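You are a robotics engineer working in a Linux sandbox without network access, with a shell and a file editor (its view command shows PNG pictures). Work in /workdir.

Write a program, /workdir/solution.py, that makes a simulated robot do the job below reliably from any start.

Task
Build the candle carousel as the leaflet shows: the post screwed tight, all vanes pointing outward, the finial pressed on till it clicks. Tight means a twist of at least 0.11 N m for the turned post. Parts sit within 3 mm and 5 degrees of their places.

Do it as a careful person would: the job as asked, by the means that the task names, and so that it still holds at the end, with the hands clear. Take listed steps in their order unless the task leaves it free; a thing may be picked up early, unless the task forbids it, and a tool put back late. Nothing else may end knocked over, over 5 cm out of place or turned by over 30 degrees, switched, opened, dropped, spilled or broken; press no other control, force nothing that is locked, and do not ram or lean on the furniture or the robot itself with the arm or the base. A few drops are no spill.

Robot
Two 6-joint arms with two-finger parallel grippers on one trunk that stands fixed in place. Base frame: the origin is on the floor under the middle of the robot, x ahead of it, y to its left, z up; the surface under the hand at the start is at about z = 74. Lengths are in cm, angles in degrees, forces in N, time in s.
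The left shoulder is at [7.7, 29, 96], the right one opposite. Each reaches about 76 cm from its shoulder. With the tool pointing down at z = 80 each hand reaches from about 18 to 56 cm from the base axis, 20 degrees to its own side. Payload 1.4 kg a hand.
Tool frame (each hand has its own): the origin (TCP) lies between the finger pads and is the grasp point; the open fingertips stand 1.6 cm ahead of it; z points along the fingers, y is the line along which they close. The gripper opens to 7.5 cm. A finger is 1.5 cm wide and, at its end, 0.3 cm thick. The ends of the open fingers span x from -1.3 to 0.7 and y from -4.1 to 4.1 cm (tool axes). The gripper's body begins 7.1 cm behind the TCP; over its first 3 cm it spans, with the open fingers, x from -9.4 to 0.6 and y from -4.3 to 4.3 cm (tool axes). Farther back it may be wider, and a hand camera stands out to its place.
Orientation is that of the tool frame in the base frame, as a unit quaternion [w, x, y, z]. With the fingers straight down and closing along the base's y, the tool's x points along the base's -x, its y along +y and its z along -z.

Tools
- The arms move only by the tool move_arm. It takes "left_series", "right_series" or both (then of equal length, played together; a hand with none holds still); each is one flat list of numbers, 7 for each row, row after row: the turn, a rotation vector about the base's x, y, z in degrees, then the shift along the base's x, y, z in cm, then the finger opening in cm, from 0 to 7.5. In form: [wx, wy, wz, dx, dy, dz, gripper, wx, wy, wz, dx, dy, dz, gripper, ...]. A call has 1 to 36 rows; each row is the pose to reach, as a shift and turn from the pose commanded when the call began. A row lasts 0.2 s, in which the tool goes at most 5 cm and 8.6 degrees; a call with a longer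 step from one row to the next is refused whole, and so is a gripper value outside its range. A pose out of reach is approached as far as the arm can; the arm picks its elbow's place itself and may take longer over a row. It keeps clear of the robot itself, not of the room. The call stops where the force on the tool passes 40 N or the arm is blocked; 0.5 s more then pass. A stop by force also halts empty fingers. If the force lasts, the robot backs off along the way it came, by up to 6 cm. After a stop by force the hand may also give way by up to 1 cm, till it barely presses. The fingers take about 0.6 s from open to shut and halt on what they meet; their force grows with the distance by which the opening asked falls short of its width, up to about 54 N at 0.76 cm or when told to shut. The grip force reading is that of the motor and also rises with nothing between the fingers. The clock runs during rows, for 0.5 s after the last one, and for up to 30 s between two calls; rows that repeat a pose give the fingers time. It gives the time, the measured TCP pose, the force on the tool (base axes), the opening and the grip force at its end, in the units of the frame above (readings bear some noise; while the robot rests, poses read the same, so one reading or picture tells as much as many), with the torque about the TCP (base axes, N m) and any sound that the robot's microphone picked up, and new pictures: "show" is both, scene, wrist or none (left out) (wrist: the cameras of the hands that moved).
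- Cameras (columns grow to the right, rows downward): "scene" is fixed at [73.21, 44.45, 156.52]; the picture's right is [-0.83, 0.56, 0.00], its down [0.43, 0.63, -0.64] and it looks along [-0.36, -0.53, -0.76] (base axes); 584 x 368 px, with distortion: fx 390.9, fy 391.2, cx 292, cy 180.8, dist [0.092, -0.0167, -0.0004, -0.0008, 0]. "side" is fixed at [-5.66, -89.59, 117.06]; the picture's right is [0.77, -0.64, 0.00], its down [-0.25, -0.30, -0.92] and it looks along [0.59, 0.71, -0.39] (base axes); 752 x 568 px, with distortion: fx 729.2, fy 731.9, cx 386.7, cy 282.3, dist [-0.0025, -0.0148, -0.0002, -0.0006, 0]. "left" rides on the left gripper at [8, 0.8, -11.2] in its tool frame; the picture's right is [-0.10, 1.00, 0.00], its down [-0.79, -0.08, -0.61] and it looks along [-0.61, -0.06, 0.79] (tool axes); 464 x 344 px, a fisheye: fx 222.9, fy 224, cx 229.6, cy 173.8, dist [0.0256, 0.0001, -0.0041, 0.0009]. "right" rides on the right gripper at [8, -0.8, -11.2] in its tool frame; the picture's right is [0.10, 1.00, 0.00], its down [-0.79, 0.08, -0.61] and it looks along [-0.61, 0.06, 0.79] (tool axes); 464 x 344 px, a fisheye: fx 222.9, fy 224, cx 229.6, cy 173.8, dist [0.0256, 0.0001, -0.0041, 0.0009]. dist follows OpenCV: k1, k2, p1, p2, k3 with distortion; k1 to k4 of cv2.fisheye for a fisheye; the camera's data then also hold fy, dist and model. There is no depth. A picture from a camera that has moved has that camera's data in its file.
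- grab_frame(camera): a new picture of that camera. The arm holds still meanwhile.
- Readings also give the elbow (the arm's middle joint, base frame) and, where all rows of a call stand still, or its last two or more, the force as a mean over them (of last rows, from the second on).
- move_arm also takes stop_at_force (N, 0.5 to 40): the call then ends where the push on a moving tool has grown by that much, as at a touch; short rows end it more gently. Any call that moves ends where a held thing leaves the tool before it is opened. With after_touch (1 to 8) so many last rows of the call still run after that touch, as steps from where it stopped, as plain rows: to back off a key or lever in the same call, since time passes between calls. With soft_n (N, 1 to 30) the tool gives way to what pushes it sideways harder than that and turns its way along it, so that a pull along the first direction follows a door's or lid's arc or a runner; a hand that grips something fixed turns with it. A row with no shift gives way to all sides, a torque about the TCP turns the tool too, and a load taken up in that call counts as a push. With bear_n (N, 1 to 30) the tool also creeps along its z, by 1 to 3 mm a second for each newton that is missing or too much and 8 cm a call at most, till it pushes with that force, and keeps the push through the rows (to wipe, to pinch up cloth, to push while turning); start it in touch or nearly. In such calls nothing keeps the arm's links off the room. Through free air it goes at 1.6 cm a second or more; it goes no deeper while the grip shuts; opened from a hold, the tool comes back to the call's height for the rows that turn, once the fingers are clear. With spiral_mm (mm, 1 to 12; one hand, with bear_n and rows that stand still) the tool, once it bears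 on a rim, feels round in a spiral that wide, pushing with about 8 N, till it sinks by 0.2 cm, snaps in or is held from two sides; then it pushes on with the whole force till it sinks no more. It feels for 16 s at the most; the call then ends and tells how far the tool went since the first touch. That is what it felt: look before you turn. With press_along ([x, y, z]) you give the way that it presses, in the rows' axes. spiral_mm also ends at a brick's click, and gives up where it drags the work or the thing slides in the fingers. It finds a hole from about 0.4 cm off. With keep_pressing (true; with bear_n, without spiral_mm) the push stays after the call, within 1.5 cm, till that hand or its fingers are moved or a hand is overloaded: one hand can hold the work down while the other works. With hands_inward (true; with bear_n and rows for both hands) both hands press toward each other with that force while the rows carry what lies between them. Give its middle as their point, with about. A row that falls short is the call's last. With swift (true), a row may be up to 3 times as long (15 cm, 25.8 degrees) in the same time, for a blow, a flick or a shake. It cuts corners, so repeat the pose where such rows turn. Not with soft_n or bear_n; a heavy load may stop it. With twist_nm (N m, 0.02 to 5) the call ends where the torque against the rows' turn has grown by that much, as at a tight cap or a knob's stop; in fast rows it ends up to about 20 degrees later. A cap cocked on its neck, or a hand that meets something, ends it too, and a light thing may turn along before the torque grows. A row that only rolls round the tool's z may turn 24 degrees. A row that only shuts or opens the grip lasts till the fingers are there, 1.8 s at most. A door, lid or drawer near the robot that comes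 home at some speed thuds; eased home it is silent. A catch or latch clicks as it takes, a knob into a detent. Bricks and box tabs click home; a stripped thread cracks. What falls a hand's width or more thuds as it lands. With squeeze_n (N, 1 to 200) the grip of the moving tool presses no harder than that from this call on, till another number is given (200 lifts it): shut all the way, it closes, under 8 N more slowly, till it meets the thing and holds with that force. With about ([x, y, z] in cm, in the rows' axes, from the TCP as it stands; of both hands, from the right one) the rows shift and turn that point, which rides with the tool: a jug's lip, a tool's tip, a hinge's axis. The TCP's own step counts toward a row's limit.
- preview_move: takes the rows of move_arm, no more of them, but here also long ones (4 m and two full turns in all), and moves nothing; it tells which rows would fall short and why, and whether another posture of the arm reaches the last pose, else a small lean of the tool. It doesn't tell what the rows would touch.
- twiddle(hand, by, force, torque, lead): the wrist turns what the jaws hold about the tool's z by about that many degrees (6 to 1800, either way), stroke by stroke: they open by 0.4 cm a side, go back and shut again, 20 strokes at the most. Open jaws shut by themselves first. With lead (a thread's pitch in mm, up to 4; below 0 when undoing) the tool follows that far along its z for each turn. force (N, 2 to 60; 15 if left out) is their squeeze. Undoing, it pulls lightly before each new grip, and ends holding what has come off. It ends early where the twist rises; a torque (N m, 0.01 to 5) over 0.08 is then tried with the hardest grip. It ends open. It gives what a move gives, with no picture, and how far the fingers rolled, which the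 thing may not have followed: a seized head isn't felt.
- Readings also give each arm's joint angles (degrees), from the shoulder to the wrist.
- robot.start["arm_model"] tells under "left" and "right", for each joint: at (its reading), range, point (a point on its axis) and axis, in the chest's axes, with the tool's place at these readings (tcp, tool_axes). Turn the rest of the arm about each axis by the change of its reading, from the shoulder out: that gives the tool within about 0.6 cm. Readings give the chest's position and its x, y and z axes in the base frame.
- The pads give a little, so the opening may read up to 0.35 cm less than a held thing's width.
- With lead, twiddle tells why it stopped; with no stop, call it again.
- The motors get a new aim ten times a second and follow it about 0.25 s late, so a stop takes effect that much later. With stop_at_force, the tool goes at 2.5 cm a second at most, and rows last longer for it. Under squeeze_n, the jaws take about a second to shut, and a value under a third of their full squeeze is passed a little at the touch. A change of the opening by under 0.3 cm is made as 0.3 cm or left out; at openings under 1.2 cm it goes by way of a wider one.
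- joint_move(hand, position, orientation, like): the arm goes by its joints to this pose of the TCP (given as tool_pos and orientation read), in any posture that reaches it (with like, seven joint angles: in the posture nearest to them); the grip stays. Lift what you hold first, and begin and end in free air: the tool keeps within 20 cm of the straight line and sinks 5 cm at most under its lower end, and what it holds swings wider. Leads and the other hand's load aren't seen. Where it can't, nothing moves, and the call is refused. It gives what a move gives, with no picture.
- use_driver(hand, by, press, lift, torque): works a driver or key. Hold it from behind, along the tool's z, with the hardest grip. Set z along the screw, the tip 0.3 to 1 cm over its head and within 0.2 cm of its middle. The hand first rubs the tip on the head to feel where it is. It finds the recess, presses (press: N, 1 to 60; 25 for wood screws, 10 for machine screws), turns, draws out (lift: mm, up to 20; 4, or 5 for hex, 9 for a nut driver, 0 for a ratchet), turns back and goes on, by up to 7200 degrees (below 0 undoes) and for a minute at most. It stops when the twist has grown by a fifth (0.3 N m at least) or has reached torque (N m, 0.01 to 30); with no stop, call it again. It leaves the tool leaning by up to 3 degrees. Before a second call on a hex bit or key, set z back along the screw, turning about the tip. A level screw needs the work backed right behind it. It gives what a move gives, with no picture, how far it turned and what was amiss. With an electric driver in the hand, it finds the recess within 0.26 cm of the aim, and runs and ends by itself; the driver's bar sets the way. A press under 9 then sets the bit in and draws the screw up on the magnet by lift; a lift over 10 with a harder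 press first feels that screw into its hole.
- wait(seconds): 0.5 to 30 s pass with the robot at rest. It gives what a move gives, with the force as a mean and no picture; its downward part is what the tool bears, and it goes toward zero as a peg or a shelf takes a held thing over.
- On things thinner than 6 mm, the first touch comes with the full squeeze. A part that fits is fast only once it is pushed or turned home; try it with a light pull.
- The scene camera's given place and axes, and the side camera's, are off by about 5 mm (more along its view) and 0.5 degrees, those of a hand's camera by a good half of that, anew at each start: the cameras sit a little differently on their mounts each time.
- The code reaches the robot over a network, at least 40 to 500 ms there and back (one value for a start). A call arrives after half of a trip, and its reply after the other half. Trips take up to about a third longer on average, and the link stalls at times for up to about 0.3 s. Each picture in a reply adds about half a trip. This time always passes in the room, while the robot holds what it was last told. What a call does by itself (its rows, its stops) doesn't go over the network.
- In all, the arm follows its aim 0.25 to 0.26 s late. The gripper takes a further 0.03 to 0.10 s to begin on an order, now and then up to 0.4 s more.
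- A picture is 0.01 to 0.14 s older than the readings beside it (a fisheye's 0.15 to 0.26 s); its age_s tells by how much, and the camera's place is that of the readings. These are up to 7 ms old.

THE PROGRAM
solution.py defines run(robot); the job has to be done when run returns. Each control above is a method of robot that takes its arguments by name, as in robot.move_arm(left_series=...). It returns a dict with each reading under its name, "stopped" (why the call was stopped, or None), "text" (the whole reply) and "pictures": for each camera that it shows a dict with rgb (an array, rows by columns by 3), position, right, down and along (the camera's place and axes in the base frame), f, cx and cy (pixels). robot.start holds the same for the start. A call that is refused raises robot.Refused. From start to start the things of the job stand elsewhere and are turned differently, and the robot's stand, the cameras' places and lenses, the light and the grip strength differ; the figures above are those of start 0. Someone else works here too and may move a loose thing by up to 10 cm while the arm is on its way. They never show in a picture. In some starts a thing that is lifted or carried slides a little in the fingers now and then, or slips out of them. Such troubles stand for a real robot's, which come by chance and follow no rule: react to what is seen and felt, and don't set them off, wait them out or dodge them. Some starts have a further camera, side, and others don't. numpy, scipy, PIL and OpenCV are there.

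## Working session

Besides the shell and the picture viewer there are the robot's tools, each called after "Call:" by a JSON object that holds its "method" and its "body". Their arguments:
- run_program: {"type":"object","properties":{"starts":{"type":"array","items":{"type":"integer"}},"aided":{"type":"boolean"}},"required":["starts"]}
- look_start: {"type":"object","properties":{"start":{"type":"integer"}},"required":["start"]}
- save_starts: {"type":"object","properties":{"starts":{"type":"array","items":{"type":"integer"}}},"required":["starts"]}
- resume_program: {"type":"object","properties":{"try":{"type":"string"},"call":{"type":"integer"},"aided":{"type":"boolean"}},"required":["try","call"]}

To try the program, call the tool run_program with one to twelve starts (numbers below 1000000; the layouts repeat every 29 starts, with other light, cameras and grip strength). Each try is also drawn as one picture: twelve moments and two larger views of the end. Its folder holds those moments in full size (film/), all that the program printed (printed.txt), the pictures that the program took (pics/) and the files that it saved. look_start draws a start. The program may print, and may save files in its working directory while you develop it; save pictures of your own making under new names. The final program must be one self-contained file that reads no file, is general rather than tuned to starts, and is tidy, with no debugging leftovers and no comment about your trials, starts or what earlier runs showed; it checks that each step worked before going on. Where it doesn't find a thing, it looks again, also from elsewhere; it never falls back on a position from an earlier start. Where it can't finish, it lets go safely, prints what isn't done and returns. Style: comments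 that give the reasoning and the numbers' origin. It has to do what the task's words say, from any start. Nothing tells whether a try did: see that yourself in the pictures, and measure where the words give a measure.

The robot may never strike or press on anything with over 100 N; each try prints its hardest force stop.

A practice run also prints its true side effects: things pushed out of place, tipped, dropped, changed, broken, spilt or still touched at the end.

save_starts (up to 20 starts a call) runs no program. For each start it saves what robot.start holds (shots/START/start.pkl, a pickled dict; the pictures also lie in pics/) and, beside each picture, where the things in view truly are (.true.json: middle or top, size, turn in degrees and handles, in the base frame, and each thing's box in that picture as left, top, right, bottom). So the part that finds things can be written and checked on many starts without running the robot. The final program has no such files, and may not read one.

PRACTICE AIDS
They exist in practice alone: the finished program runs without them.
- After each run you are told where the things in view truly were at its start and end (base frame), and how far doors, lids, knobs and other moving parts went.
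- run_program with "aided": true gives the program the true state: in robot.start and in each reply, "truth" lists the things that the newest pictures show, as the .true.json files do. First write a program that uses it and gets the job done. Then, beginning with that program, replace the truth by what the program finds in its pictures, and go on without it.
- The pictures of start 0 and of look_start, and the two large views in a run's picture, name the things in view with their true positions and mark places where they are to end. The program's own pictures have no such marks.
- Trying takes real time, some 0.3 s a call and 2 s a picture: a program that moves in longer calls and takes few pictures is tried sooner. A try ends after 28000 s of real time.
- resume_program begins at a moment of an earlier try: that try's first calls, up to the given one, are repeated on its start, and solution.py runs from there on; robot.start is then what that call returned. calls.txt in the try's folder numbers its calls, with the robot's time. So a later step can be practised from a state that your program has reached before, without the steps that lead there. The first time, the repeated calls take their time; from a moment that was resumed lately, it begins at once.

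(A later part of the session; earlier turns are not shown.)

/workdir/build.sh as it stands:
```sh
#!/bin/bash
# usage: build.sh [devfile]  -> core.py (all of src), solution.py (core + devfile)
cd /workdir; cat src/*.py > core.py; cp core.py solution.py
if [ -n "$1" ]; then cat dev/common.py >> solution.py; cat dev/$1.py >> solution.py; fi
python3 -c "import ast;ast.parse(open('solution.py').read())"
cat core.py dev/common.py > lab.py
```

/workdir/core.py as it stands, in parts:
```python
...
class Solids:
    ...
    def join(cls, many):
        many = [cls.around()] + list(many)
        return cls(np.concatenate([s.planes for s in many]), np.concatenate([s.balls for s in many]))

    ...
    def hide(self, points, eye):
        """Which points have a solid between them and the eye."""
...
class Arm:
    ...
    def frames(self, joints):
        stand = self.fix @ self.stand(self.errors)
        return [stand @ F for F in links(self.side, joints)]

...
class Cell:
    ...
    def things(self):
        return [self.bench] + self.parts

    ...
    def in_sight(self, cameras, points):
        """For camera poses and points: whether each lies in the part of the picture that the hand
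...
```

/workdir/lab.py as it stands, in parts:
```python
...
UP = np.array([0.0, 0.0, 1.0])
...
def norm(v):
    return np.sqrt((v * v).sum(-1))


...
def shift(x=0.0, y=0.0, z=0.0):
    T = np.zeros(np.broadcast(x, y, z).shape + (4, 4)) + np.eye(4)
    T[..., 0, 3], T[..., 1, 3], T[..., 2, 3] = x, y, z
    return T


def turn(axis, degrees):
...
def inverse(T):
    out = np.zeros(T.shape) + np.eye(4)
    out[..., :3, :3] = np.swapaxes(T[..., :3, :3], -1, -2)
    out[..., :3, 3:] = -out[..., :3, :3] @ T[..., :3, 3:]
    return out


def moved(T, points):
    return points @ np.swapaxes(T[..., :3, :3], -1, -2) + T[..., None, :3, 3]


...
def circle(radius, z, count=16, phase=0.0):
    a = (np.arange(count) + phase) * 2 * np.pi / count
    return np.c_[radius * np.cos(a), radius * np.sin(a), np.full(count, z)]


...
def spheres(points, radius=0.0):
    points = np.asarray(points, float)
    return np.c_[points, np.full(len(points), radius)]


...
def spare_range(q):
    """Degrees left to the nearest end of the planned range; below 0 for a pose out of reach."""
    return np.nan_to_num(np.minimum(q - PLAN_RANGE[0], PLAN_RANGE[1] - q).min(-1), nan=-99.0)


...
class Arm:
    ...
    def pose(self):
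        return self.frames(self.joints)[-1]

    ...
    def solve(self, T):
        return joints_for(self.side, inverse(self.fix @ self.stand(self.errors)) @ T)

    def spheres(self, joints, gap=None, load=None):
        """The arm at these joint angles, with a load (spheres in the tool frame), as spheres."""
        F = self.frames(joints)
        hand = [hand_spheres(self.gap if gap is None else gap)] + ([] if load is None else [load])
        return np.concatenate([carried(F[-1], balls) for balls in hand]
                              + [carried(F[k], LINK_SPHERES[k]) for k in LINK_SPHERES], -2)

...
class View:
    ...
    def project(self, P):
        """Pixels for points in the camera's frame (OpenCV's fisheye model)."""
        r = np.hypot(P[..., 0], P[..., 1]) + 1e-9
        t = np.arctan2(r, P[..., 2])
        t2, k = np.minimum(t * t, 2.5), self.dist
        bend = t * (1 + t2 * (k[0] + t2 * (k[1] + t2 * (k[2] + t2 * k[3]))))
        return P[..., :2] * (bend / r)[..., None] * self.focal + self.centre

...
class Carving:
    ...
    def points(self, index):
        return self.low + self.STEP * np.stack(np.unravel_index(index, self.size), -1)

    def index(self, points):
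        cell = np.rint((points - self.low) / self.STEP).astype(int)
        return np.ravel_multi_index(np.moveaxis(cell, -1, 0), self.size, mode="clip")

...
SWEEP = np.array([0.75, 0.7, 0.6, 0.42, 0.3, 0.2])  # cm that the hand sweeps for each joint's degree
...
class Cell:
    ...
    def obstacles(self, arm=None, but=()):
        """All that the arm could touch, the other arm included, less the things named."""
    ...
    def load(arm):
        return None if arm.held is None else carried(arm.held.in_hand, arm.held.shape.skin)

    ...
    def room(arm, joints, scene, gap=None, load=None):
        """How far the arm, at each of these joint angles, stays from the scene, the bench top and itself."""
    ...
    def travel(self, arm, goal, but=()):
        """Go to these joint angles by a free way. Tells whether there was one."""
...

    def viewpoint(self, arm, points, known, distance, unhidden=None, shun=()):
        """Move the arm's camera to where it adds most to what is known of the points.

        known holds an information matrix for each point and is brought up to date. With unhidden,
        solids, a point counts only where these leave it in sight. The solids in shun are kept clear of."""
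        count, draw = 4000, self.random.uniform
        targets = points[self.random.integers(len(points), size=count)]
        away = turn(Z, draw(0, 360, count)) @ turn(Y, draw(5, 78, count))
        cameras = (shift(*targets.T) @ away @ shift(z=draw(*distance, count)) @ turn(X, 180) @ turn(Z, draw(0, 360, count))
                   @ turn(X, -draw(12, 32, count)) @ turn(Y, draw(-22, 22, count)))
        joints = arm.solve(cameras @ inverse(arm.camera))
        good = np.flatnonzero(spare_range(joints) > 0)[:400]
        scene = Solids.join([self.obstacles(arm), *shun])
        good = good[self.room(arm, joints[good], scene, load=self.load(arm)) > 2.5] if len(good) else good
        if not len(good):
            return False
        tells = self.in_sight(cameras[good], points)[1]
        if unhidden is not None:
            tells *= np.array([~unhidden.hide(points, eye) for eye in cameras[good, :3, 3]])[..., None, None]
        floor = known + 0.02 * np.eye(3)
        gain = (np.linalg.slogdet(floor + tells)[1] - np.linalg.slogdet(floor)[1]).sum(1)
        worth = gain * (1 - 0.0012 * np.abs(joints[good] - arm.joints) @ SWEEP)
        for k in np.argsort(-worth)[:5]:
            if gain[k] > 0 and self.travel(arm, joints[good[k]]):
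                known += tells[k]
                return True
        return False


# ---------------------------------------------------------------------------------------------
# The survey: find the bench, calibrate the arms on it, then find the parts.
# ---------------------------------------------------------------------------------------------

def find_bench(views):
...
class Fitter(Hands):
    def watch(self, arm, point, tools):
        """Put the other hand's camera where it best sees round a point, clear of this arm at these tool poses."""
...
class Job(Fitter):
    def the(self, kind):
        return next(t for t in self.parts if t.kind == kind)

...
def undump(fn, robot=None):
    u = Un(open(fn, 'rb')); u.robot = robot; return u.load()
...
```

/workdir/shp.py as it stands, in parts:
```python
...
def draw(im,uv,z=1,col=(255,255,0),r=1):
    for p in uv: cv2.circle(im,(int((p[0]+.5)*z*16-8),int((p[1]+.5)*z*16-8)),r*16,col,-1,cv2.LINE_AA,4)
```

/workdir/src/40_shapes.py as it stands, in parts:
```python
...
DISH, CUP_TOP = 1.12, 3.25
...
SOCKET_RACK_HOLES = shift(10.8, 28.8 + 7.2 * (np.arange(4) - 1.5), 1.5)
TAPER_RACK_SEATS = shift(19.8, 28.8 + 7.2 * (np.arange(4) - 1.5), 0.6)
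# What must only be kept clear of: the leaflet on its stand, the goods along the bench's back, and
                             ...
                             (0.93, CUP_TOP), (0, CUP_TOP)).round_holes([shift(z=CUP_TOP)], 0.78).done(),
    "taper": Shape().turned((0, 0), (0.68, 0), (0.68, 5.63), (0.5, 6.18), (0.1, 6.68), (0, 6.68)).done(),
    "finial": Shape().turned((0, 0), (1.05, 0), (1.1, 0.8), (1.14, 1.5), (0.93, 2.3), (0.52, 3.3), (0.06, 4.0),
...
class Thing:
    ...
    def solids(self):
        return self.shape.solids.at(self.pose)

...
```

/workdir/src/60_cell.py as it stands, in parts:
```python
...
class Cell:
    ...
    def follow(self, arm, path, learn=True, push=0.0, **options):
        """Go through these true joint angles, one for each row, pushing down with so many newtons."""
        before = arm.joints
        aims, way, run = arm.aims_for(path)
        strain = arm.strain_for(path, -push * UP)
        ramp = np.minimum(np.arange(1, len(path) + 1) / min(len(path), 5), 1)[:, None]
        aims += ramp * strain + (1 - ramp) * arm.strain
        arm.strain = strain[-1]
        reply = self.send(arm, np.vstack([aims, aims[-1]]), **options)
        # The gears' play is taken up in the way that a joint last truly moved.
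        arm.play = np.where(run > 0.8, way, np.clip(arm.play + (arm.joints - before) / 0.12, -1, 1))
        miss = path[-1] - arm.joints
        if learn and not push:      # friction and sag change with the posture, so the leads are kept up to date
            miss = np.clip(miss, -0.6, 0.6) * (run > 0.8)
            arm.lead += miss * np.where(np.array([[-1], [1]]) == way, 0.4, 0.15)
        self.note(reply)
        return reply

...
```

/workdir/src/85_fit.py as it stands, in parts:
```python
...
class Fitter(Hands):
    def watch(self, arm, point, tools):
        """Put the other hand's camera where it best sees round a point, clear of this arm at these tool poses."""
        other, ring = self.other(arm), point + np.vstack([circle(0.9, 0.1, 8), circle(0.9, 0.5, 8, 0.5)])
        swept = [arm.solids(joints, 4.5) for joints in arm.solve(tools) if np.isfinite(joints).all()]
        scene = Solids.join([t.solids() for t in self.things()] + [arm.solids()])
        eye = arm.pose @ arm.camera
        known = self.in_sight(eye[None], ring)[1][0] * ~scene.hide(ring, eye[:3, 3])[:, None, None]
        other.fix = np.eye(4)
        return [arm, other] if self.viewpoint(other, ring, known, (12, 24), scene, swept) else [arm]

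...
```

View /workdir/v/a.png

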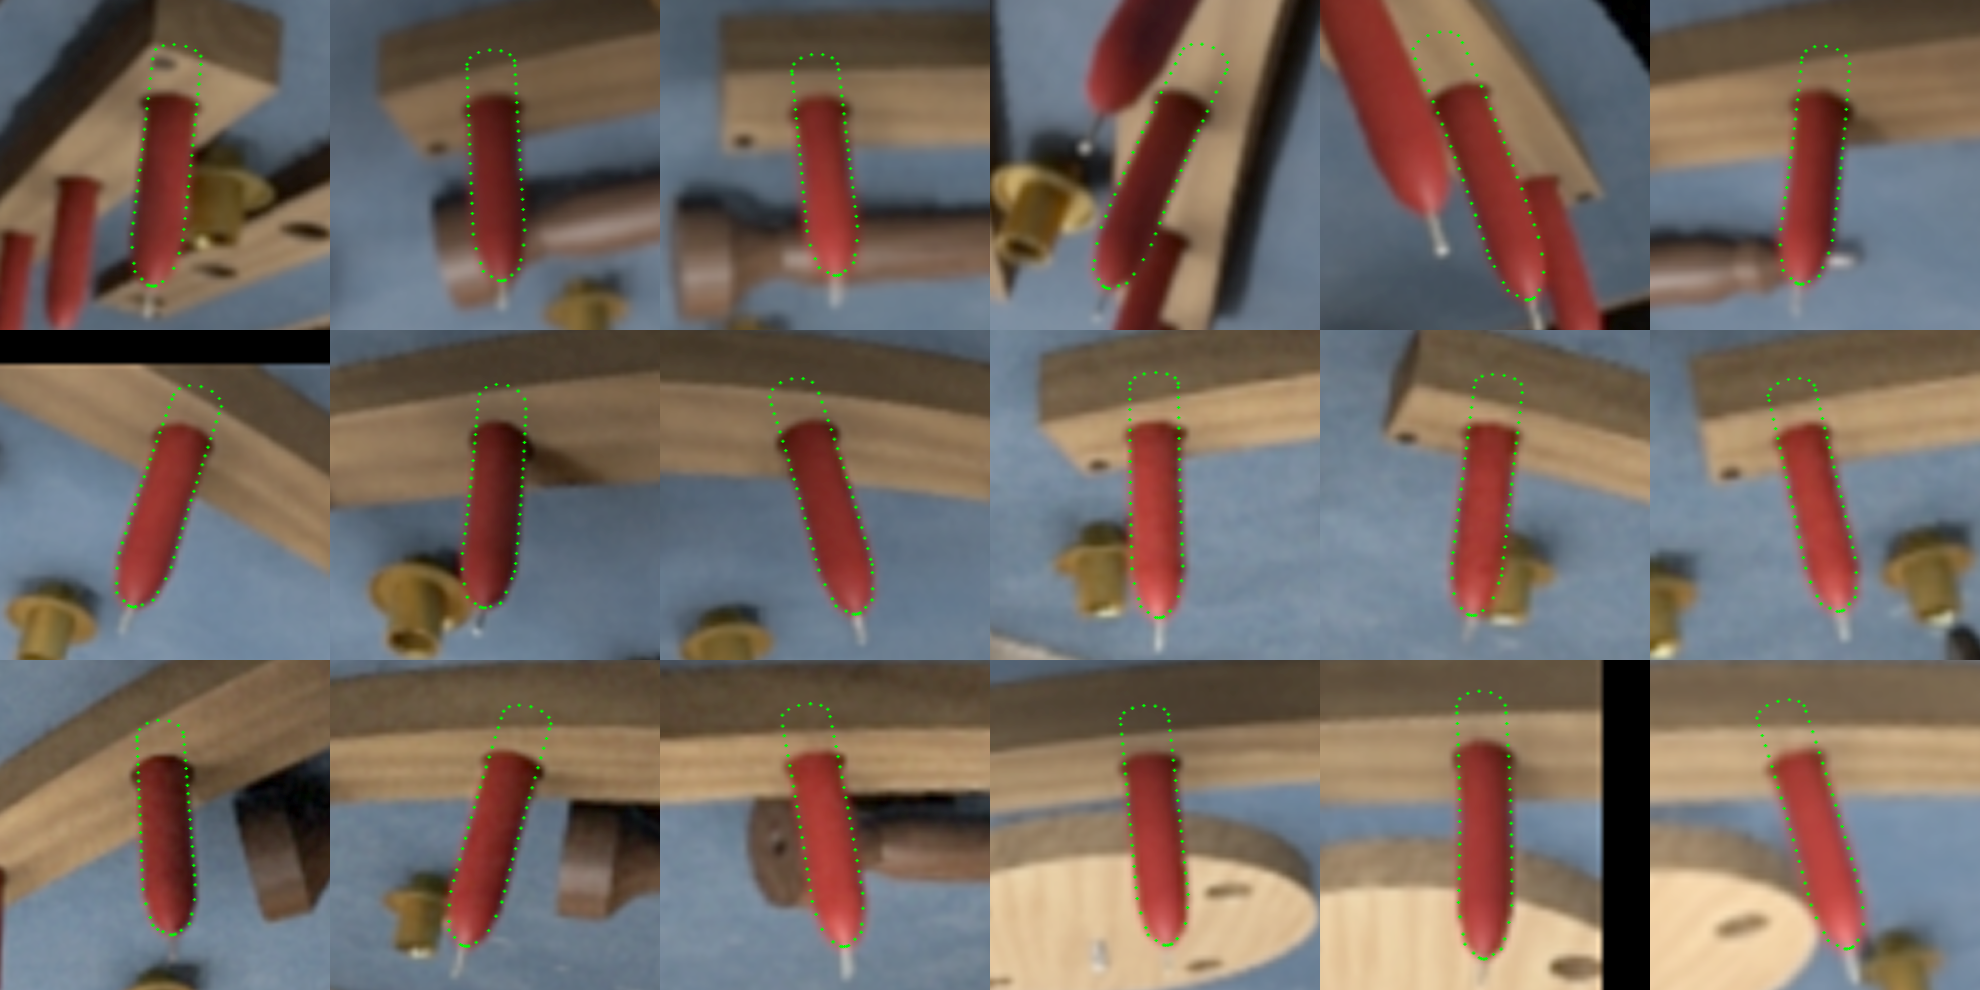

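```bash
cd /workdir && python3 - <<'E'
def sub(fn,a,b,n=1):
    s=open(fn).read(); assert a in s,(fn,a); open(fn,'w').write(s.replace(a,b,n))
f='src/40_shapes.py'
sub(f,'(0.68, 5.63), (0.5, 6.18), (0.1, 6.68), (0, 6.68)','(0.68, 5.55), (0.47, 6.4), (0.12, 6.75), (0, 6.75)')
sub(f,'shift(19.8, 28.8 + 7.2 * (np.arange(4) - 1.5), 0.6)','shift(19.81, 28.79 + 7.21 * (np.arange(4) - 1.5), 0.6)')
E
./build.sh; cat > t25.py <<'E'
from lab import *
c=undump('runs/022_start0/failed.pkl')
arm=c.arms[0]; o=c.arms[1]
print(arm.held.kind, arm.pose[:3,3], arm.joints)
socks=[t for t in c.parts if t.kind=='socket']
host=min(socks,key=lambda t:norm(t.pose[:3,3]-arm.pose[:3,3])); print(host.pose[:3,3], c.the('base').pose[:3,3])
point=host.pose[:3,3]+CUP_TOP*UP
ring=point + np.vstack([circle(0.9, 0.1, 8), circle(0.9, 0.5, 8, 0.5)])
count=4000; draw=c.random.uniform; points=ring; distance=(12,24)
targets = points[c.random.integers(len(points), size=count)]
away = turn(Z, draw(0, 360, count)) @ turn(Y, draw(5, 78, count))
cameras = (shift(*targets.T) @ away @ shift(z=draw(*distance, count)) @ turn(X, 180) @ turn(Z, draw(0, 360, count))
           @ turn(X, -draw(12, 32, count)) @ turn(Y, draw(-22, 22, count)))
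joints = o.solve(cameras @ inverse(o.camera))
good = np.flatnonzero(spare_range(joints) > 0); print(len(good))
good=good[:400]
for name,sc in (('all',c.obstacles(o)),('parts',c.obstacles()),('arm',arm.solids())):
    t0=time.time(); r=c.room(o,joints[good],sc); print(name,[(r>x).sum() for x in (0,1,1.5,2,2.5)],time.time()-t0)
E
OMP_NUM_THREADS=1 python3 t25.py
```

```text
taper [ 29.65 -11.49  80.8 ] [ 61.77  54.85  63.56  55.04  82.44 -44.18]
[ 29.64 -10.88  74.66] [35.98 -7.45 74.05]
1432
all [np.int64(11), np.int64(3), np.int64(2), np.int64(1), np.int64(1)] 0.15703988075256348
parts [np.int64(177), np.int64(119), np.int64(98), np.int64(76), np.int64(63)] 0.08206963539123535
arm [np.int64(27), np.int64(8), np.int64(5), np.int64(4), np.int64(2)] 0.029079914093017578
```

```bash
cd /workdir && cat >> t25.py <<'E'
for distance,up,side in (((12,24),(12,32),22),((12,32),(10,36),22),((12,32),(0,36),48)):
    count=6000
    targets = points[c.random.integers(len(points), size=count)]
    away = turn(Z, draw(0, 360, count)) @ turn(Y, draw(15, 85, count))
    cameras = (shift(*targets.T) @ away @ shift(z=draw(*distance, count)) @ turn(X, 180) @ turn(Z, draw(0, 360, count))
           @ turn(Y, draw(-side,side, count)) @ turn(X, -draw(*up, count)) )
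    joints = o.solve(cameras @ inverse(o.camera))
    good = np.flatnonzero(spare_range(joints) > 0); n=len(good)
    good=good[c.in_sight(cameras[good],point[None])[0][:,0]]
    t0=time.time(); r=c.room(o,joints[good],c.obstacles(o)); good=good[r>2]
    scene = Solids.join([t.solids() for t in c.things()] + [arm.solids()])
    vis=np.array([(~scene.hide(points,e)).mean() for e in cameras[good,:3,3]])
    print(n,len(r),[(r>x).sum() for x in (0,1,1.5,2,2.5)],(vis>.5).sum(),time.time()-t0, np.sort(norm(cameras[good,:3,3]-point)[vis>.5])[:10])
E
OMP_NUM_THREADS=1 python3 t25.py
```

```text
taper [ 29.65 -11.49  80.8 ] [ 61.77  54.85  63.56  55.04  82.44 -44.18]
[ 29.64 -10.88  74.66] [35.98 -7.45 74.05]
1432
all [np.int64(11), np.int64(3), np.int64(2), np.int64(1), np.int64(1)] 0.15531015396118164
parts [np.int64(177), np.int64(119), np.int64(98), np.int64(76), np.int64(63)] 0.09042930603027344
arm [np.int64(27), np.int64(8), np.int64(5), np.int64(4), np.int64(2)] 0.030266523361206055
1756 1755 [np.int64(39), np.int64(7), np.int64(5), np.int64(2), np.int64(1)] 0 0.589186429977417 []
1503 1487 [np.int64(106), np.int64(52), np.int64(44), np.int64(33), np.int64(22)] 0 0.455233097076416 []
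1474 1253 [np.int64(115), np.int64(68), np.int64(50), np.int64(36), np.int64(25)] 1 0.36446356773376465 [26.69]
```

```bash
cd /workdir && cat > plan_view.py <<'E'
from lab import *
def top(c,extra=(),fn='v/a.png',arms=None):
    S=10; im=np.full((900,1500,3),255,np.uint8)
    px=lambda p:(int(500-(p[1])*S*.8),int(850-p[0]*S*.8)) ; px2=lambda p:(int(1250-(p[1]+8)*S*.6),int(850-(p[2]-70)*S))
    for t in c.things():
        for p in moved(t.pose,t.shape.points[::7]): cv2.circle(im,px(p),1,(0,0,0),-1); cv2.circle(im,px2(p),1,(0,0,0),-1)
    for a,q,col in arms or [(c.arms[0],c.arms[0].joints,(255,0,0)),(c.arms[1],c.arms[1].joints,(0,0,255))]:
        for b in a.spheres(q): cv2.circle(im,px(b),max(1,int(b[3]*S*.8)),col,1); cv2.circle(im,px2(b),max(1,int(b[3]*S*.7)),col,1)
    for p,col in extra: cv2.circle(im,px(p),3,col,-1); cv2.circle(im,px2(p),3,col,-1)
    cv2.imwrite(fn,im)
E
cat >> t25.py <<'E'
from plan_view import top
g0=np.flatnonzero(spare_range(joints) > 0); r=c.room(o,joints[g0],c.obstacles(o))
top(c,[(cameras[k,:3,3],(0,200,0) if x>1 else (180,180,180)) for k,x in zip(g0,r)])
E
OMP_NUM_THREADS=1 python3 t25.py >/dev/null
```

```text
(no output)
```

View /workdir/v/a.png

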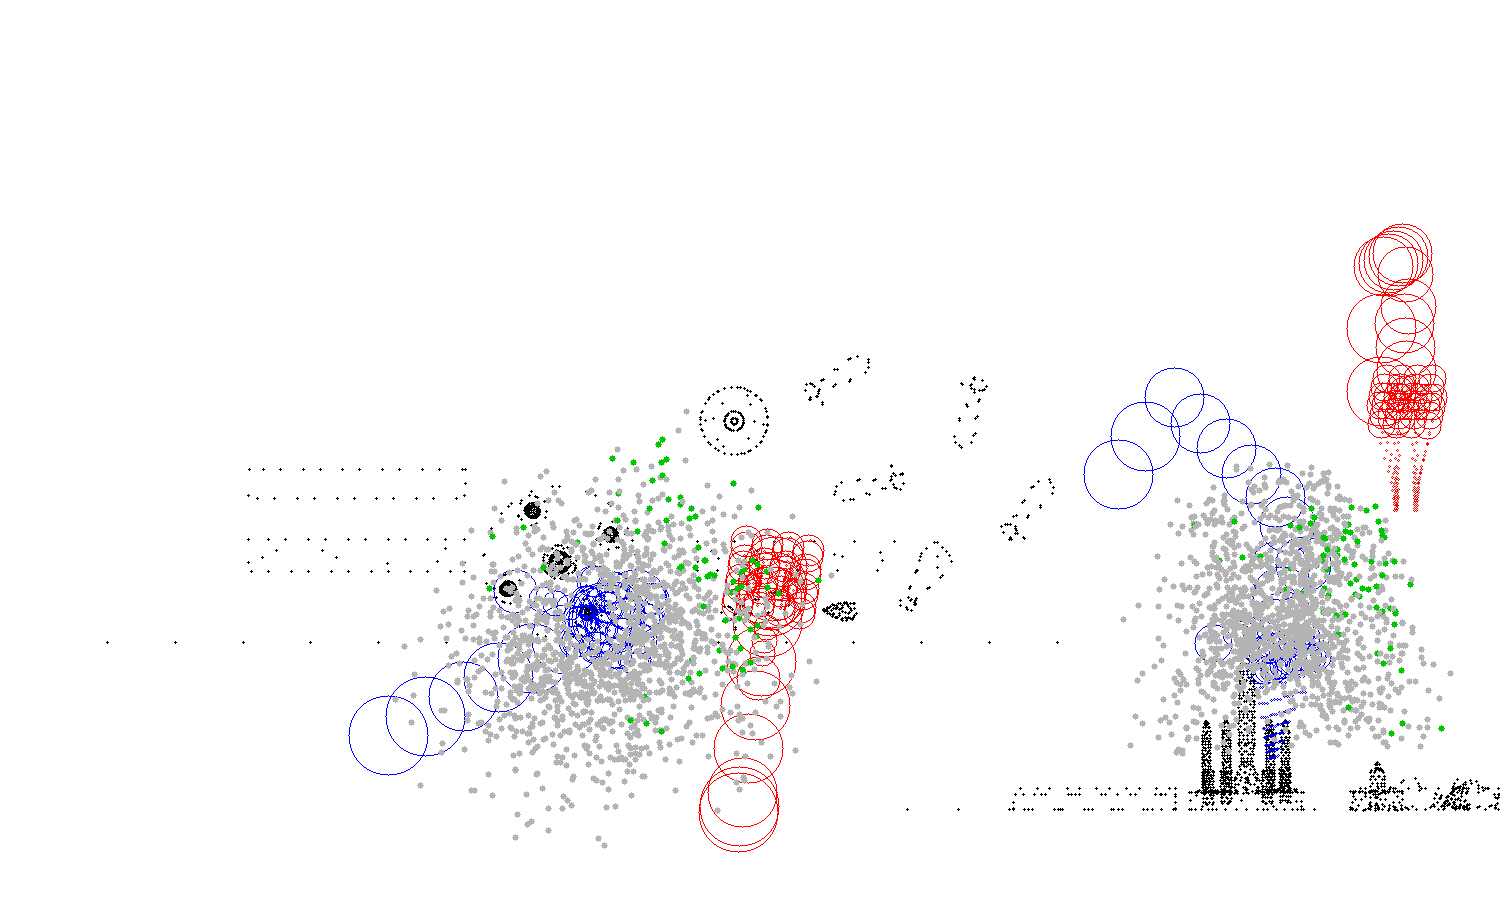

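```bash
cd /workdir && python3 - <<'E'
s=open('src/60_cell.py').read()
i=s.index('    def viewpoint(')
s=s[:i]+'''    def viewpoint(self, arm, points, known, distance, unhidden=None, shun=()):
        """Move the arm's camera to where it adds most to what is known of the points.

        known holds an information matrix for each point and is brought up to date. With unhidden,
        solids, a point counts only where these leave it in sight; such looks are hard to come by,
        so the picture's sides are tried too. The solids in shun are kept clear of."""
        draw = self.random.uniform
        eyes = (shift(*points[self.random.integers(len(points), size=700)].T) @ turn(Z, draw(0, 360, 700))
                @ turn(Y, draw(5, 82, 700)) @ shift(z=draw(*distance, 700)) @ turn(X, 180))
        if unhidden is None:
            count, across, down, sees = 4000, (-22, 22), (-32, -12), np.ones((len(eyes), len(points)))
        else:
            count, across, down = 16000, (-56, 56), (-34, 16)
            sees = np.array([~unhidden.hide(points, eye) for eye in eyes[:, :3, 3]])
        chance = sees.mean(1) ** 2 + 1e-9
        eye = self.random.choice(len(eyes), count, p=chance / chance.sum())
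        cameras = eyes[eye] @ turn(Z, draw(0, 360, count)) @ turn(Y, draw(*across, count)) @ turn(X, draw(*down, count))
        joints = arm.solve(cameras @ inverse(arm.camera))
        good = np.flatnonzero(spare_range(joints) > 0)[:count // 10]
        scene = Solids.join([self.obstacles(arm), *shun])
        good = good[self.room(arm, joints[good], scene, load=self.load(arm)) > 2.2] if len(good) else good
        if not len(good):
            return False
        tells = self.in_sight(cameras[good], points)[1] * sees[eye[good]][..., None, None]
        floor = known + 0.02 * np.eye(3)
        gain = (np.linalg.slogdet(floor + tells)[1] - np.linalg.slogdet(floor)[1]).sum(1)
        worth = gain * (1 - 0.0012 * np.abs(joints[good] - arm.joints) @ SWEEP)
        for k in np.argsort(-worth)[:5]:
            if gain[k] > 0 and self.travel(arm, joints[good[k]]):
                known += tells[k]
                return True
        return False
'''
open('src/60_cell.py','w').write(s)
E
./build.sh; cat > t26.py <<'E'
from lab import *
from plan_view import top
c=undump('runs/022_start0/failed.pkl')
def follow(arm,path,**k):
    arm.read=arm.read+path[-1]-arm.joints; arm.read=arm.read+path[-1]-arm.joints
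c.follow=follow
arm=c.arms[0]; o=c.arms[1]; r0=o.read.copy()
socks=[t for t in c.parts if t.kind=='socket']
host=min(socks,key=lambda t:norm(t.pose[:3,3]-arm.pose[:3,3]))
point=host.pose[:3,3]+CUP_TOP*UP
for k in range(5):
    o.read=r0.copy(); t0=time.time()
    e=c.watch(arm,point,np.array([arm.pose,arm.pose@shift(z=-3.5),shift(z=-2)@arm.pose]))
    cam=o.pose@o.camera; P=moved(inverse(cam),point[None])[0]
    print(len(e),cam[:3,3]-point,c.lens.project(P),o.joints,time.time()-t0)
E
OMP_NUM_THREADS=1 python3 t26.py
```

```text
2 [14.78 -1.67 18.88] [ 31.05 153.44] [  6.29  35.14 109.76  18.79  58.1  106.19] 1.2466545104980469
1 [ -7.8  -22.69  35.16] [381.48   8.45] [-8.45 -6.1  94.01 72.39 89.76 -0.38] 1.0035357475280762
2 [  9.9  -19.06  10.46] [435.73  90.41] [  8.19  40.89  92.35  40.38  72.27 -28.85] 1.0389156341552734
2 [  4.93 -22.44   7.71] [436.7  164.11] [  4.73  25.44 122.24  12.16  73.46 -33.83] 0.9980967044830322
2 [12.03 -4.78 18.25] [73.41 66.  ] [ 5.16 51.57 84.1  49.99 45.05 60.35] 1.1018552780151367
```

```bash
cd /workdir && grep -E "turn|seen|shut" runs/018_start0/trace.txt | cut -c1-200 | tail -52; grep -E "turn" runs/019_start0/trace.txt | cut -c1-200
```

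```text
[183 8s] seen [ 0.17 -0.09 -0.1  -0.03 -0.03  0.43] [4.0, -5.5, -0.7] [0.15, -0.01, 0.09] 2.38 374.6 
[190 26s] shut [ 0.13  0.12 -0.01  0.01 -0.02  0.36] [-1.3, 1.4, 5.1] [-0.08, 0.04, 0.09] 2.44 401.9 
[191 31s]   turn -60.0 [ 0.06  0.02 -0.89 -0.11 -0.03 -0.02] [-0.54  1.09 -0.81  0.79  0.73  1.45] [-4.6, -1.8, 6.9] [-0.12, 0.16, 0.11] 
[192 35s]   turn -120.0 [ 0.18 -0.6  -0.71 -0.19 -0.08 -0.11] [-0.4  -1.85  0.72 -0.53  0.55  1.4 ] [8.0, 6.8, 5.3] [-0.12, 0.2, 0.09] 
[193 39s]   turn -174.0 [ 0.06 -0.47 -0.92 -0.17 -0.05 -0.02] [-0.36 -1.95  0.79 -0.66  0.36  1.67] [5.8, 4.8, 4.5] [0.15, -0.16, 0.09] 
[194 43s]   turn -228.0 [-0.41 -0.27 -0.81  0.02 -0.08 -0.  ] [ 0.38 -1.64  0.27 -0.37 -1.24  1.33] [6.7, 2.6, 5.3] [-0.03, -0.17, 0.1] 
[197 48s] seen [-0.03  0.04 -0.13 -0.01  0.04  0.22] [6.2, 3.3, -0.2] [-0.13, 0.04, 0.06] 4.54 416.0 
[197 48s] base turn [ 0.08 -0.04  0.12  0.02  0.03  0.01]
[201 58s] shut [-0.03  0.04 -0.13 -0.01  0.04  0.22] [-0.9, -0.4, 4.7] [0.09, 0.15, -0.04] 2.48 429.1 
[202 62s]   turn -60.0 [-0.16  0.2  -0.92 -0.11 -0.08  0.27] [-0.51  0.6  -0.65  0.86  0.89  1.49] [-5.9, -4.5, 2.5] [-0.08, 0.14, 0.13] 
[203 66s]   turn -120.0 [ 0.29 -0.73 -0.64 -0.32 -0.1   0.23] [-0.41 -2.12  0.68 -0.01  0.53  1.3 ] [6.0, 4.0, 4.6] [0.16, 0.02, 0.12] 
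[204 70s]   turn -174.0 [ 0.23 -0.97 -0.52 -0.34 -0.03  0.32] [-0.38 -2.08  0.57 -0.07 -0.14  1.21] [6.8, 4.5, 3.9] [0.1, 0.01, 0.09] 
[205 74s]   turn -228.0 [-0.02 -0.63 -1.01 -0.11 -0.04  0.34] [ 0.5  -2.21  0.6  -0.51 -1.47  1.6 ] [6.1, 1.9, 4.1] [-0.02, -0.15, 0.1] 
[208 79s] seen [ 0.07  0.01 -0.06 -0.01  0.04  0.14] [6.6, 3.0, -1.2] [-0.13, 0.04, 0.07] 4.63 443.2 
[208 79s] base turn [ 0.02 -0.04 -0.07 -0.02 -0.01  0.  ]
[212 89s] shut [ 0.07  0.01 -0.06 -0.01  0.04  0.14] [-5.5, -6.1, -0.5] [0.13, -0.03, -0.03] 2.44 456.4 
[213 93s]   turn -60.0 [-0.17  0.14 -0.66 -0.11 -0.05  0.28] [-0.49  0.69 -0.75  0.95  1.04  1.19] [-8.0, -4.1, 3.9] [0.14, 0.02, 0.11] 
[214 97s]   turn -120.0 [ 0.17 -0.68 -0.59 -0.21 -0.06  0.24] [-0.42 -1.78  0.24  0.17  0.79  1.17] [8.0, 4.9, 4.4] [0.11, 0.1, 0.1] 
[215 101s]   turn -174.0 [ 0.09 -0.76 -0.69 -0.26 -0.02  0.31] [-0.38 -1.9   0.41  0.03  0.12  1.33] [8.3, 4.6, 4.3] [0.09, 0.12, 0.09] 
[216 106s]   turn -228.0 [ 0.1  -0.4  -0.1  -0.03 -0.08  0.36] [ 0.44 -1.98  0.31 -0.39 -1.2   0.58] [7.3, 2.9, 3.9] [-0.1, 0.04, 0.13] 
[219 110s] seen [-0.02 -0.07 -0.07 -0.01  0.04  0.09] [6.0, 2.4, -1.1] [-0.08, 0.01, 0.03] 4.58 471.3 
[219 110s] base turn [-0.01 -0.01  0.01 -0.01 -0.   -0.  ]
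[223 121s] shut [-0.02 -0.07 -0.07 -0.01  0.04  0.09] [0.1, -0.3, 3.7] [0.02, 0.19, -0.03] 2.44 484.6 
[224 126s]   turn -60.0 [ 0.13 -0.2  -0.99 -0.17 -0.14  0.33] [-0.47  0.89 -1.11  1.55  0.95  1.5 ] [-5.8, -4.7, 5.3] [-0.04, 0.09, 0.09] 
[225 131s]   turn -120.0 [ 0.09 -0.71 -0.96 -0.37 -0.16  0.27] [-0.27 -2.1   0.76 -0.02  0.78  1.66] [8.0, 5.6, 4.7] [0.02, 0.2, 0.1] 
[226 136s]   turn -174.0 [ 0.08 -0.89 -0.93 -0.45 -0.02  0.35] [-0.22 -2.09  0.7  -0.02  0.01  1.68] [6.7, 4.5, 4.2] [0.13, -0.08, 0.12] 
[227 141s]   turn -228.0 [-0.2  -0.63 -0.75 -0.16  0.02  0.38] [ 0.57 -1.98  0.36 -0.25 -1.52  1.32] [7.2, 3.5, 4.4] [-0.12, -0.04, 0.09] 
[230 145s] seen [ 0.2  -0.02  0.27 -0.01  0.04  0.03] [5.2, 1.1, -1.9] [-0.1, -0.04, 0.04] 4.58 498.9 
[230 145s] base turn [-0.   -0.   -0.34 -0.02  0.03  0.  ]
[234 155s] shut [ 0.2  -0.02  0.27 -0.01  0.04  0.03] [-2.4, -1.7, 3.6] [0.06, 0.09, -0.01] 2.44 512.3 
[235 160s]   turn -60.0 [-0.09  0.06 -0.98 -0.04 -0.06  0.17] [-0.42  1.02 -0.92  0.92  1.04  1.54] [-7.3, -6.0, 5.1] [0.17, 0.03, 0.09] 
[236 165s]   turn -120.0 [ 0.32 -0.18 -0.59 -0.17 -0.03  0.11] [-0.5  -2.04  1.08 -0.87  0.71  1.06] [7.5, 5.0, 5.3] [0.18, 0.07, 0.09] 
[237 170s]   turn -174.0 [-0.17 -0.77 -0.7  -0.16  0.02  0.21] [-0.47 -1.51  0.22  0.1   0.25  1.2 ] [6.0, 4.6, 4.7] [0.08, -0.05, 0.12] 
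[238 175s]   turn -228.0 [-0.16 -0.18 -0.75  0.06 -0.01  0.23] [ 0.43 -1.82  0.52 -0.39 -1.07  1.18] [6.8, 1.9, 4.4] [-0.01, -0.12, 0.12] 
[241 179s] seen [-0.03  0.02  0.23 -0.01  0.04 -0.04] [5.7, 4.0, -0.5] [-0.13, -0.01, 0.06] 4.56 526.6 
[241 179s] base turn [ 0.03 -0.08  0.04 -0.03 -0.02  0.  ]
[246 190s] shut [-0.03  0.02  0.23 -0.01  0.04 -0.04] [-1.9, -3.4, -0.2] [0.15, -0.01, 0.1] 2.44 541.4 
[247 195s]   turn -60.0 [-0.14  0.12 -0.63 -0.09 -0.02  0.23] [-0.49  0.82 -0.82  0.93  0.82  1.12] [-7.1, -5.3, 4.3] [0.12, 0.1, 0.11] 
[248 201s]   turn -120.0 [ 0.22 -0.35 -0.3  -0.18 -0.09  0.18] [-0.36 -1.98  0.72 -0.41  0.55  0.92] [7.5, 6.2, 5.0] [0.01, 0.15, 0.11] 
[249 206s]   turn -174.0 [ 0.35 -0.29 -0.66 -0.23 -0.07  0.27] [-0.27 -2.2   0.96 -0.68  0.34  1.37] [6.8, 4.8, 4.5] [0.09, -0.03, 0.1] 
[250 211s]   turn -228.0 [-0.06 -0.39 -0.71 -0.02 -0.06  0.29] [ 0.44 -1.92  0.42 -0.36 -1.24  1.16] [6.1, 2.0, 3.8] [-0.04, -0.13, 0.11] 
[253 215s] seen [ 0.63  0.1   0.14 -0.02  0.12 -0.11] [6.2, 2.3, -1.0] [-0.09, 0.0, 0.06] 4.58 556.0 
[253 215s] base turn [-0.01 -0.02  0.09  0.04  0.04 -0.  ]
[257 225s] shut [ 0.63  0.1   0.14 -0.02  0.12 -0.11] [5.1, 4.1, -0.5] [-0.03, 0.16, -0.04] 2.42 569.3 
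[258 230s]   turn -60.0 [-0.03  0.25 -0.98 -0.05 -0.03  0.06] [-0.54  0.97 -0.65  0.61  0.63  1.42] [-6.0, -5.6, 4.2] [0.06, 0.13, 0.12] 
[259 236s]   turn -120.0 [ 0.16 -0.22 -1.64 -0.08 -0.1   0.14] [-0.47 -1.98  0.82 -0.65  0.62  2.15] [7.9, 6.6, 5.1] [-0.06, 0.1, 0.26] 
[260 240s]   turn -174.0 [ 0.38 -0.72 -2.1  -0.15 -0.02  0.5 ] [-0.67 -2.4   0.86 -0.15 -0.03  2.42] [6.7, 5.2, 4.2] [0.07, 0.09, 0.26] 
[261 245s]   turn -228.0 [ 0.51 -0.21 -2.2   0.12 -0.33  0.72] [ 0.3  -2.59  0.4  -0.17 -0.9   2.52] [7.6, 4.2, 1.2] [-0.03, -0.01, 0.3] 
[264 248s] seen [ 0.75  0.06 -0.8   0.    0.14 -0.11] [2.7, 1.7, -1.7] [-0.08, -0.04, 0.05] 4.6 584.3 
[264 248s] base turn [-0.   -0.07  0.94  0.32  0.19 -0.  ]
[269 257s]   turn 2 [-0.18  0.29 -1.26  0.04 -0.05  0.25] [-0.41  0.81 -0.91  0.87 -0.95  1.81] [-6.5, -5.4, 7.4] [0.05, -0.13, 0.2] 26.0 
[270 260s]   turn 4 [-0.18 -0.03 -0.74  0.13 -0.01  0.18] [-0.26 -1.8  -1.46  1.37 -0.8   1.48] [-1.7, -1.7, 0.6] [-0.19, 0.03, 0.17] 32.1 
[271 262s]   turn 6 [-0.06  0.34 -0.79  0.13 -0.03  0.28] [-0.33  0.95 -1.18  1.05  0.6   1.4 ] [-6.7, -5.5, 6.8] [0.16, 0.09, 0.19] 31.3 
[272 264s]   turn 9 [-0.27  0.59 -1.35  0.11  0.05  0.28] [-0.51  0.78 -0.97  0.97 -1.26  1.81] [-4.8, -5.3, 6.0] [-0.08, 0.01, 0.17] 29.2 
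[273 266s]   turn 12 [-0.37  0.02 -1.1   0.11  0.02  0.18] [-0.42 -1.98 -1.19  1.22 -0.98  1.78] [-3.2, -3.9, 0.2] [-0.17, 0.08, 0.24] 28.2 
[274 269s]   turn 16 [-0.22  0.56 -2.07  0.08  0.01  0.28] [-0.61  0.77 -0.94  1.17  0.66  2.47] [-8.1, -4.1, 7.1] [0.18, 0.03, 0.39] 27.3 
[275 272s]   turn 20 [-0.46  0.15 -1.72  0.11  0.13  0.21] [-0.48 -1.91 -1.37  1.38 -0.53  2.2 ] [-2.2, -1.9, 0.0] [-0.17, -0.01, 0.26] 27.3 
[276 276s]   turn 30 [-0.22  0.85 -3.47  0.01  0.12  0.33] [-0.91  0.46 -0.59  0.36  0.68  3.53] [-5.1, -2.3, 7.2] [0.03, 0.04, 0.57] 29.0 
[280 282s] base turn [ 0.32  0.14 -0.31  0.06 -0.1   0.01] [ -0.31   0.42 -15.49  -0.02   0.01   1.77]
[285 289s]   turn 2 [-0.33 -0.47 -1.53 -0.18  0.05  0.06] [ 0.18  1.21  0.85 -0.54  1.27  2.  ] [0.5, -1.8, 18.5] [0.05, 0.24, 0.29] 54.1 
[286 291s]   turn 4 [-0.33 -0.26 -3.35 -0.18 -0.    0.08] [-0.61  1.11 -0.78  0.97  1.68  3.69] [-6.3, -4.6, 14.0] [0.29, -0.06, 0.62] 53.9 
[287 294s]   turn 6 [-0.37 -0.15 -4.68 -0.18 -0.01  0.08] [-0.98  0.95 -0.7   1.07  1.23  4.9 ] [-6.6, -3.6, 13.1] [0.02, 0.02, 0.78] 53.6 
[288 297s]   turn 9 [-0.05 -0.1  -3.48 -0.11  0.01  0.01] [-0.73 -1.98 -0.78  1.16  1.31  3.7 ] [-0.8, 0.6, 7.4] [0.21, 0.24, 0.58] 54.0 
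[289 299s]   turn 12 [-0.05  0.38 -5.19 -0.13  0.    0.13] [-0.95  0.62 -0.28  0.81  1.29  5.2 ] [-5.5, -3.7, 14.3] [0.22, 0.29, 0.8] 54.0 
[290 302s]   turn 16 [ 0.03 -0.06 -4.58  0.03 -0.05  0.08] [-0.77 -1.67  0.51 -0.61  1.38  4.76] [5.5, 5.2, 12.8] [0.1, 0.42, 0.73] 54.0 
[291 305s]   turn 20 [ 0.25  0.2  -5.23  0.01 -0.08  0.15] [-0.91  1.   -0.92  0.85  1.04  5.27] [-6.2, -3.2, 13.7] [0.12, 0.06, 0.78] 53.6 
[292 308s]   turn 30 [ 0.09 -0.06 -4.24  0.07 -0.09  0.15] [-0.74 -1.77  0.51  1.46 -0.94  4.46] [5.9, 5.8, 11.9] [-0.12, -0.02, 0.59] 53.7 
[296 314s] base turn [ 0.09  0.01  1.31  0.1  -0.1   0.  ] [ -0.3    0.42 -16.8   -0.01   0.03   1.76]
```

```bash
cd /workdir && python3 - <<'E'
def sub(fn,a,b,n=1):
    s=open(fn).read(); assert a in s,(fn,a); open(fn,'w').write(s.replace(a,b,n))
s=open('src/60_cell.py').read()
i=s.index('    def viewpoint(')
s=s[:i]+'''    def viewpoint(self, arm, points, known, distance, unhidden=None, shun=()):
        """Move the arm's camera to where it adds most to what is known of the points.

        known holds an information matrix for each point and is brought up to date. With unhidden,
        solids, a point counts only where these leave it in sight; such looks are hard to come by,
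        so the picture's sides are tried too, and the best are refined. shun is kept clear of."""
        draw, scene = self.random.uniform, Solids.join([self.obstacles(arm), *shun])
        floor = known + 0.02 * np.eye(3)

        def sees(cameras):
            if unhidden is None:
                return np.ones((len(cameras), len(points)))
            return np.reshape([~unhidden.hide(points, eye) for eye in cameras[:, :3, 3]], (-1, len(points)))

        def drawn(count, across, down):
            eyes = (shift(*points[self.random.integers(len(points), size=700)].T) @ turn(Z, draw(0, 360, 700))
                    @ turn(Y, draw(5, 82, 700)) @ shift(z=draw(*distance, 700)) @ turn(X, 180))
            chance = sees(eyes).mean(1) ** 2 + 1e-9
            eyes = eyes[self.random.choice(len(eyes), count, p=chance / chance.sum())] @ turn(Z, draw(0, 360, count))
            return arm.solve(eyes @ turn(Y, draw(*across, count)) @ turn(X, draw(*down, count)) @ inverse(arm.camera))

        def ranked(joints, most):
            joints = joints[spare_range(joints) > 0][:most]
            if len(joints):
                joints = joints[self.room(arm, joints, scene, load=self.load(arm)) > 2.2]
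            cameras = arm.frames(joints)[-1] @ arm.camera
            tells = self.in_sight(cameras, points)[1] * sees(cameras)[..., None, None]
            gain = (np.linalg.slogdet(floor + tells)[1] - np.linalg.slogdet(floor)[1]).sum(1)
            worth = (gain * (1 - 0.0012 * np.abs(joints - arm.joints) @ SWEEP)
                     * (norm(cameras[:, :3, 3] - points.mean(0)) > distance[0]))
            return [(worth[k], joints[k], tells[k]) for k in np.argsort(-worth)[:8] if worth[k] > 0]

        if unhidden is None:
            best = ranked(drawn(4000, (-22, 22), (-32, -12)), 400)
        else:
            best = []
            for _ in range(3):
                best = best or ranked(drawn(16000, (-56, 56), (-34, 16)), 1500)
            for spread_by in (7, 4) if best else ():
                near = np.repeat([joints for _, joints, _ in best], 200 // len(best), 0)
                best = sorted(best + ranked(self.random.normal(near, spread_by), 200), key=lambda b: -b[0])[:8]
        for _, joints, tells in best:
            if self.travel(arm, joints):
                known += tells
                return True
        return False
'''
open('src/60_cell.py','w').write(s)
sub('src/60_cell.py','''        if learn and not push:      # friction and sag change with the posture, so the leads are kept up to date
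            miss = np.clip(miss, -0.6, 0.6) * (run > 0.8)
''','''        if learn and not push:      # friction differs from start to start, so the leads are kept up to date
            miss = np.clip(miss, -0.6, 0.6) * (run > 0.8)
''')
sub('src/85_fit.py','(12, 24), scene, swept)','(12, 30), scene, swept)')
E
./build.sh; OMP_NUM_THREADS=1 python3 t26.py
```

```text
2 [17.53  3.28 17.68] [ 70.93 132.47] [ 12.55  42.65  87.15  52.37  73.88 108.65] 1.133784532546997
2 [ 9.53  7.67 25.75] [53.18 63.79] [21.99 33.15 78.48 54.49 81.35 79.26] 1.0343434810638428
2 [15.48  0.12 15.17] [54.64 87.76] [ 8.38 45.9  90.45 47.53 70.11 94.1 ] 1.0153579711914062
2 [14.82 -2.46 19.23] [ 85.63 111.12] [ 4.86 40.21 96.85 45.33 59.06 94.48] 1.026007890701294
2 [10.9  -4.69 12.96] [86.87 29.61] [  1.98  36.05 112.16  37.96  74.29  96.9 ] 1.3080432415008545
```

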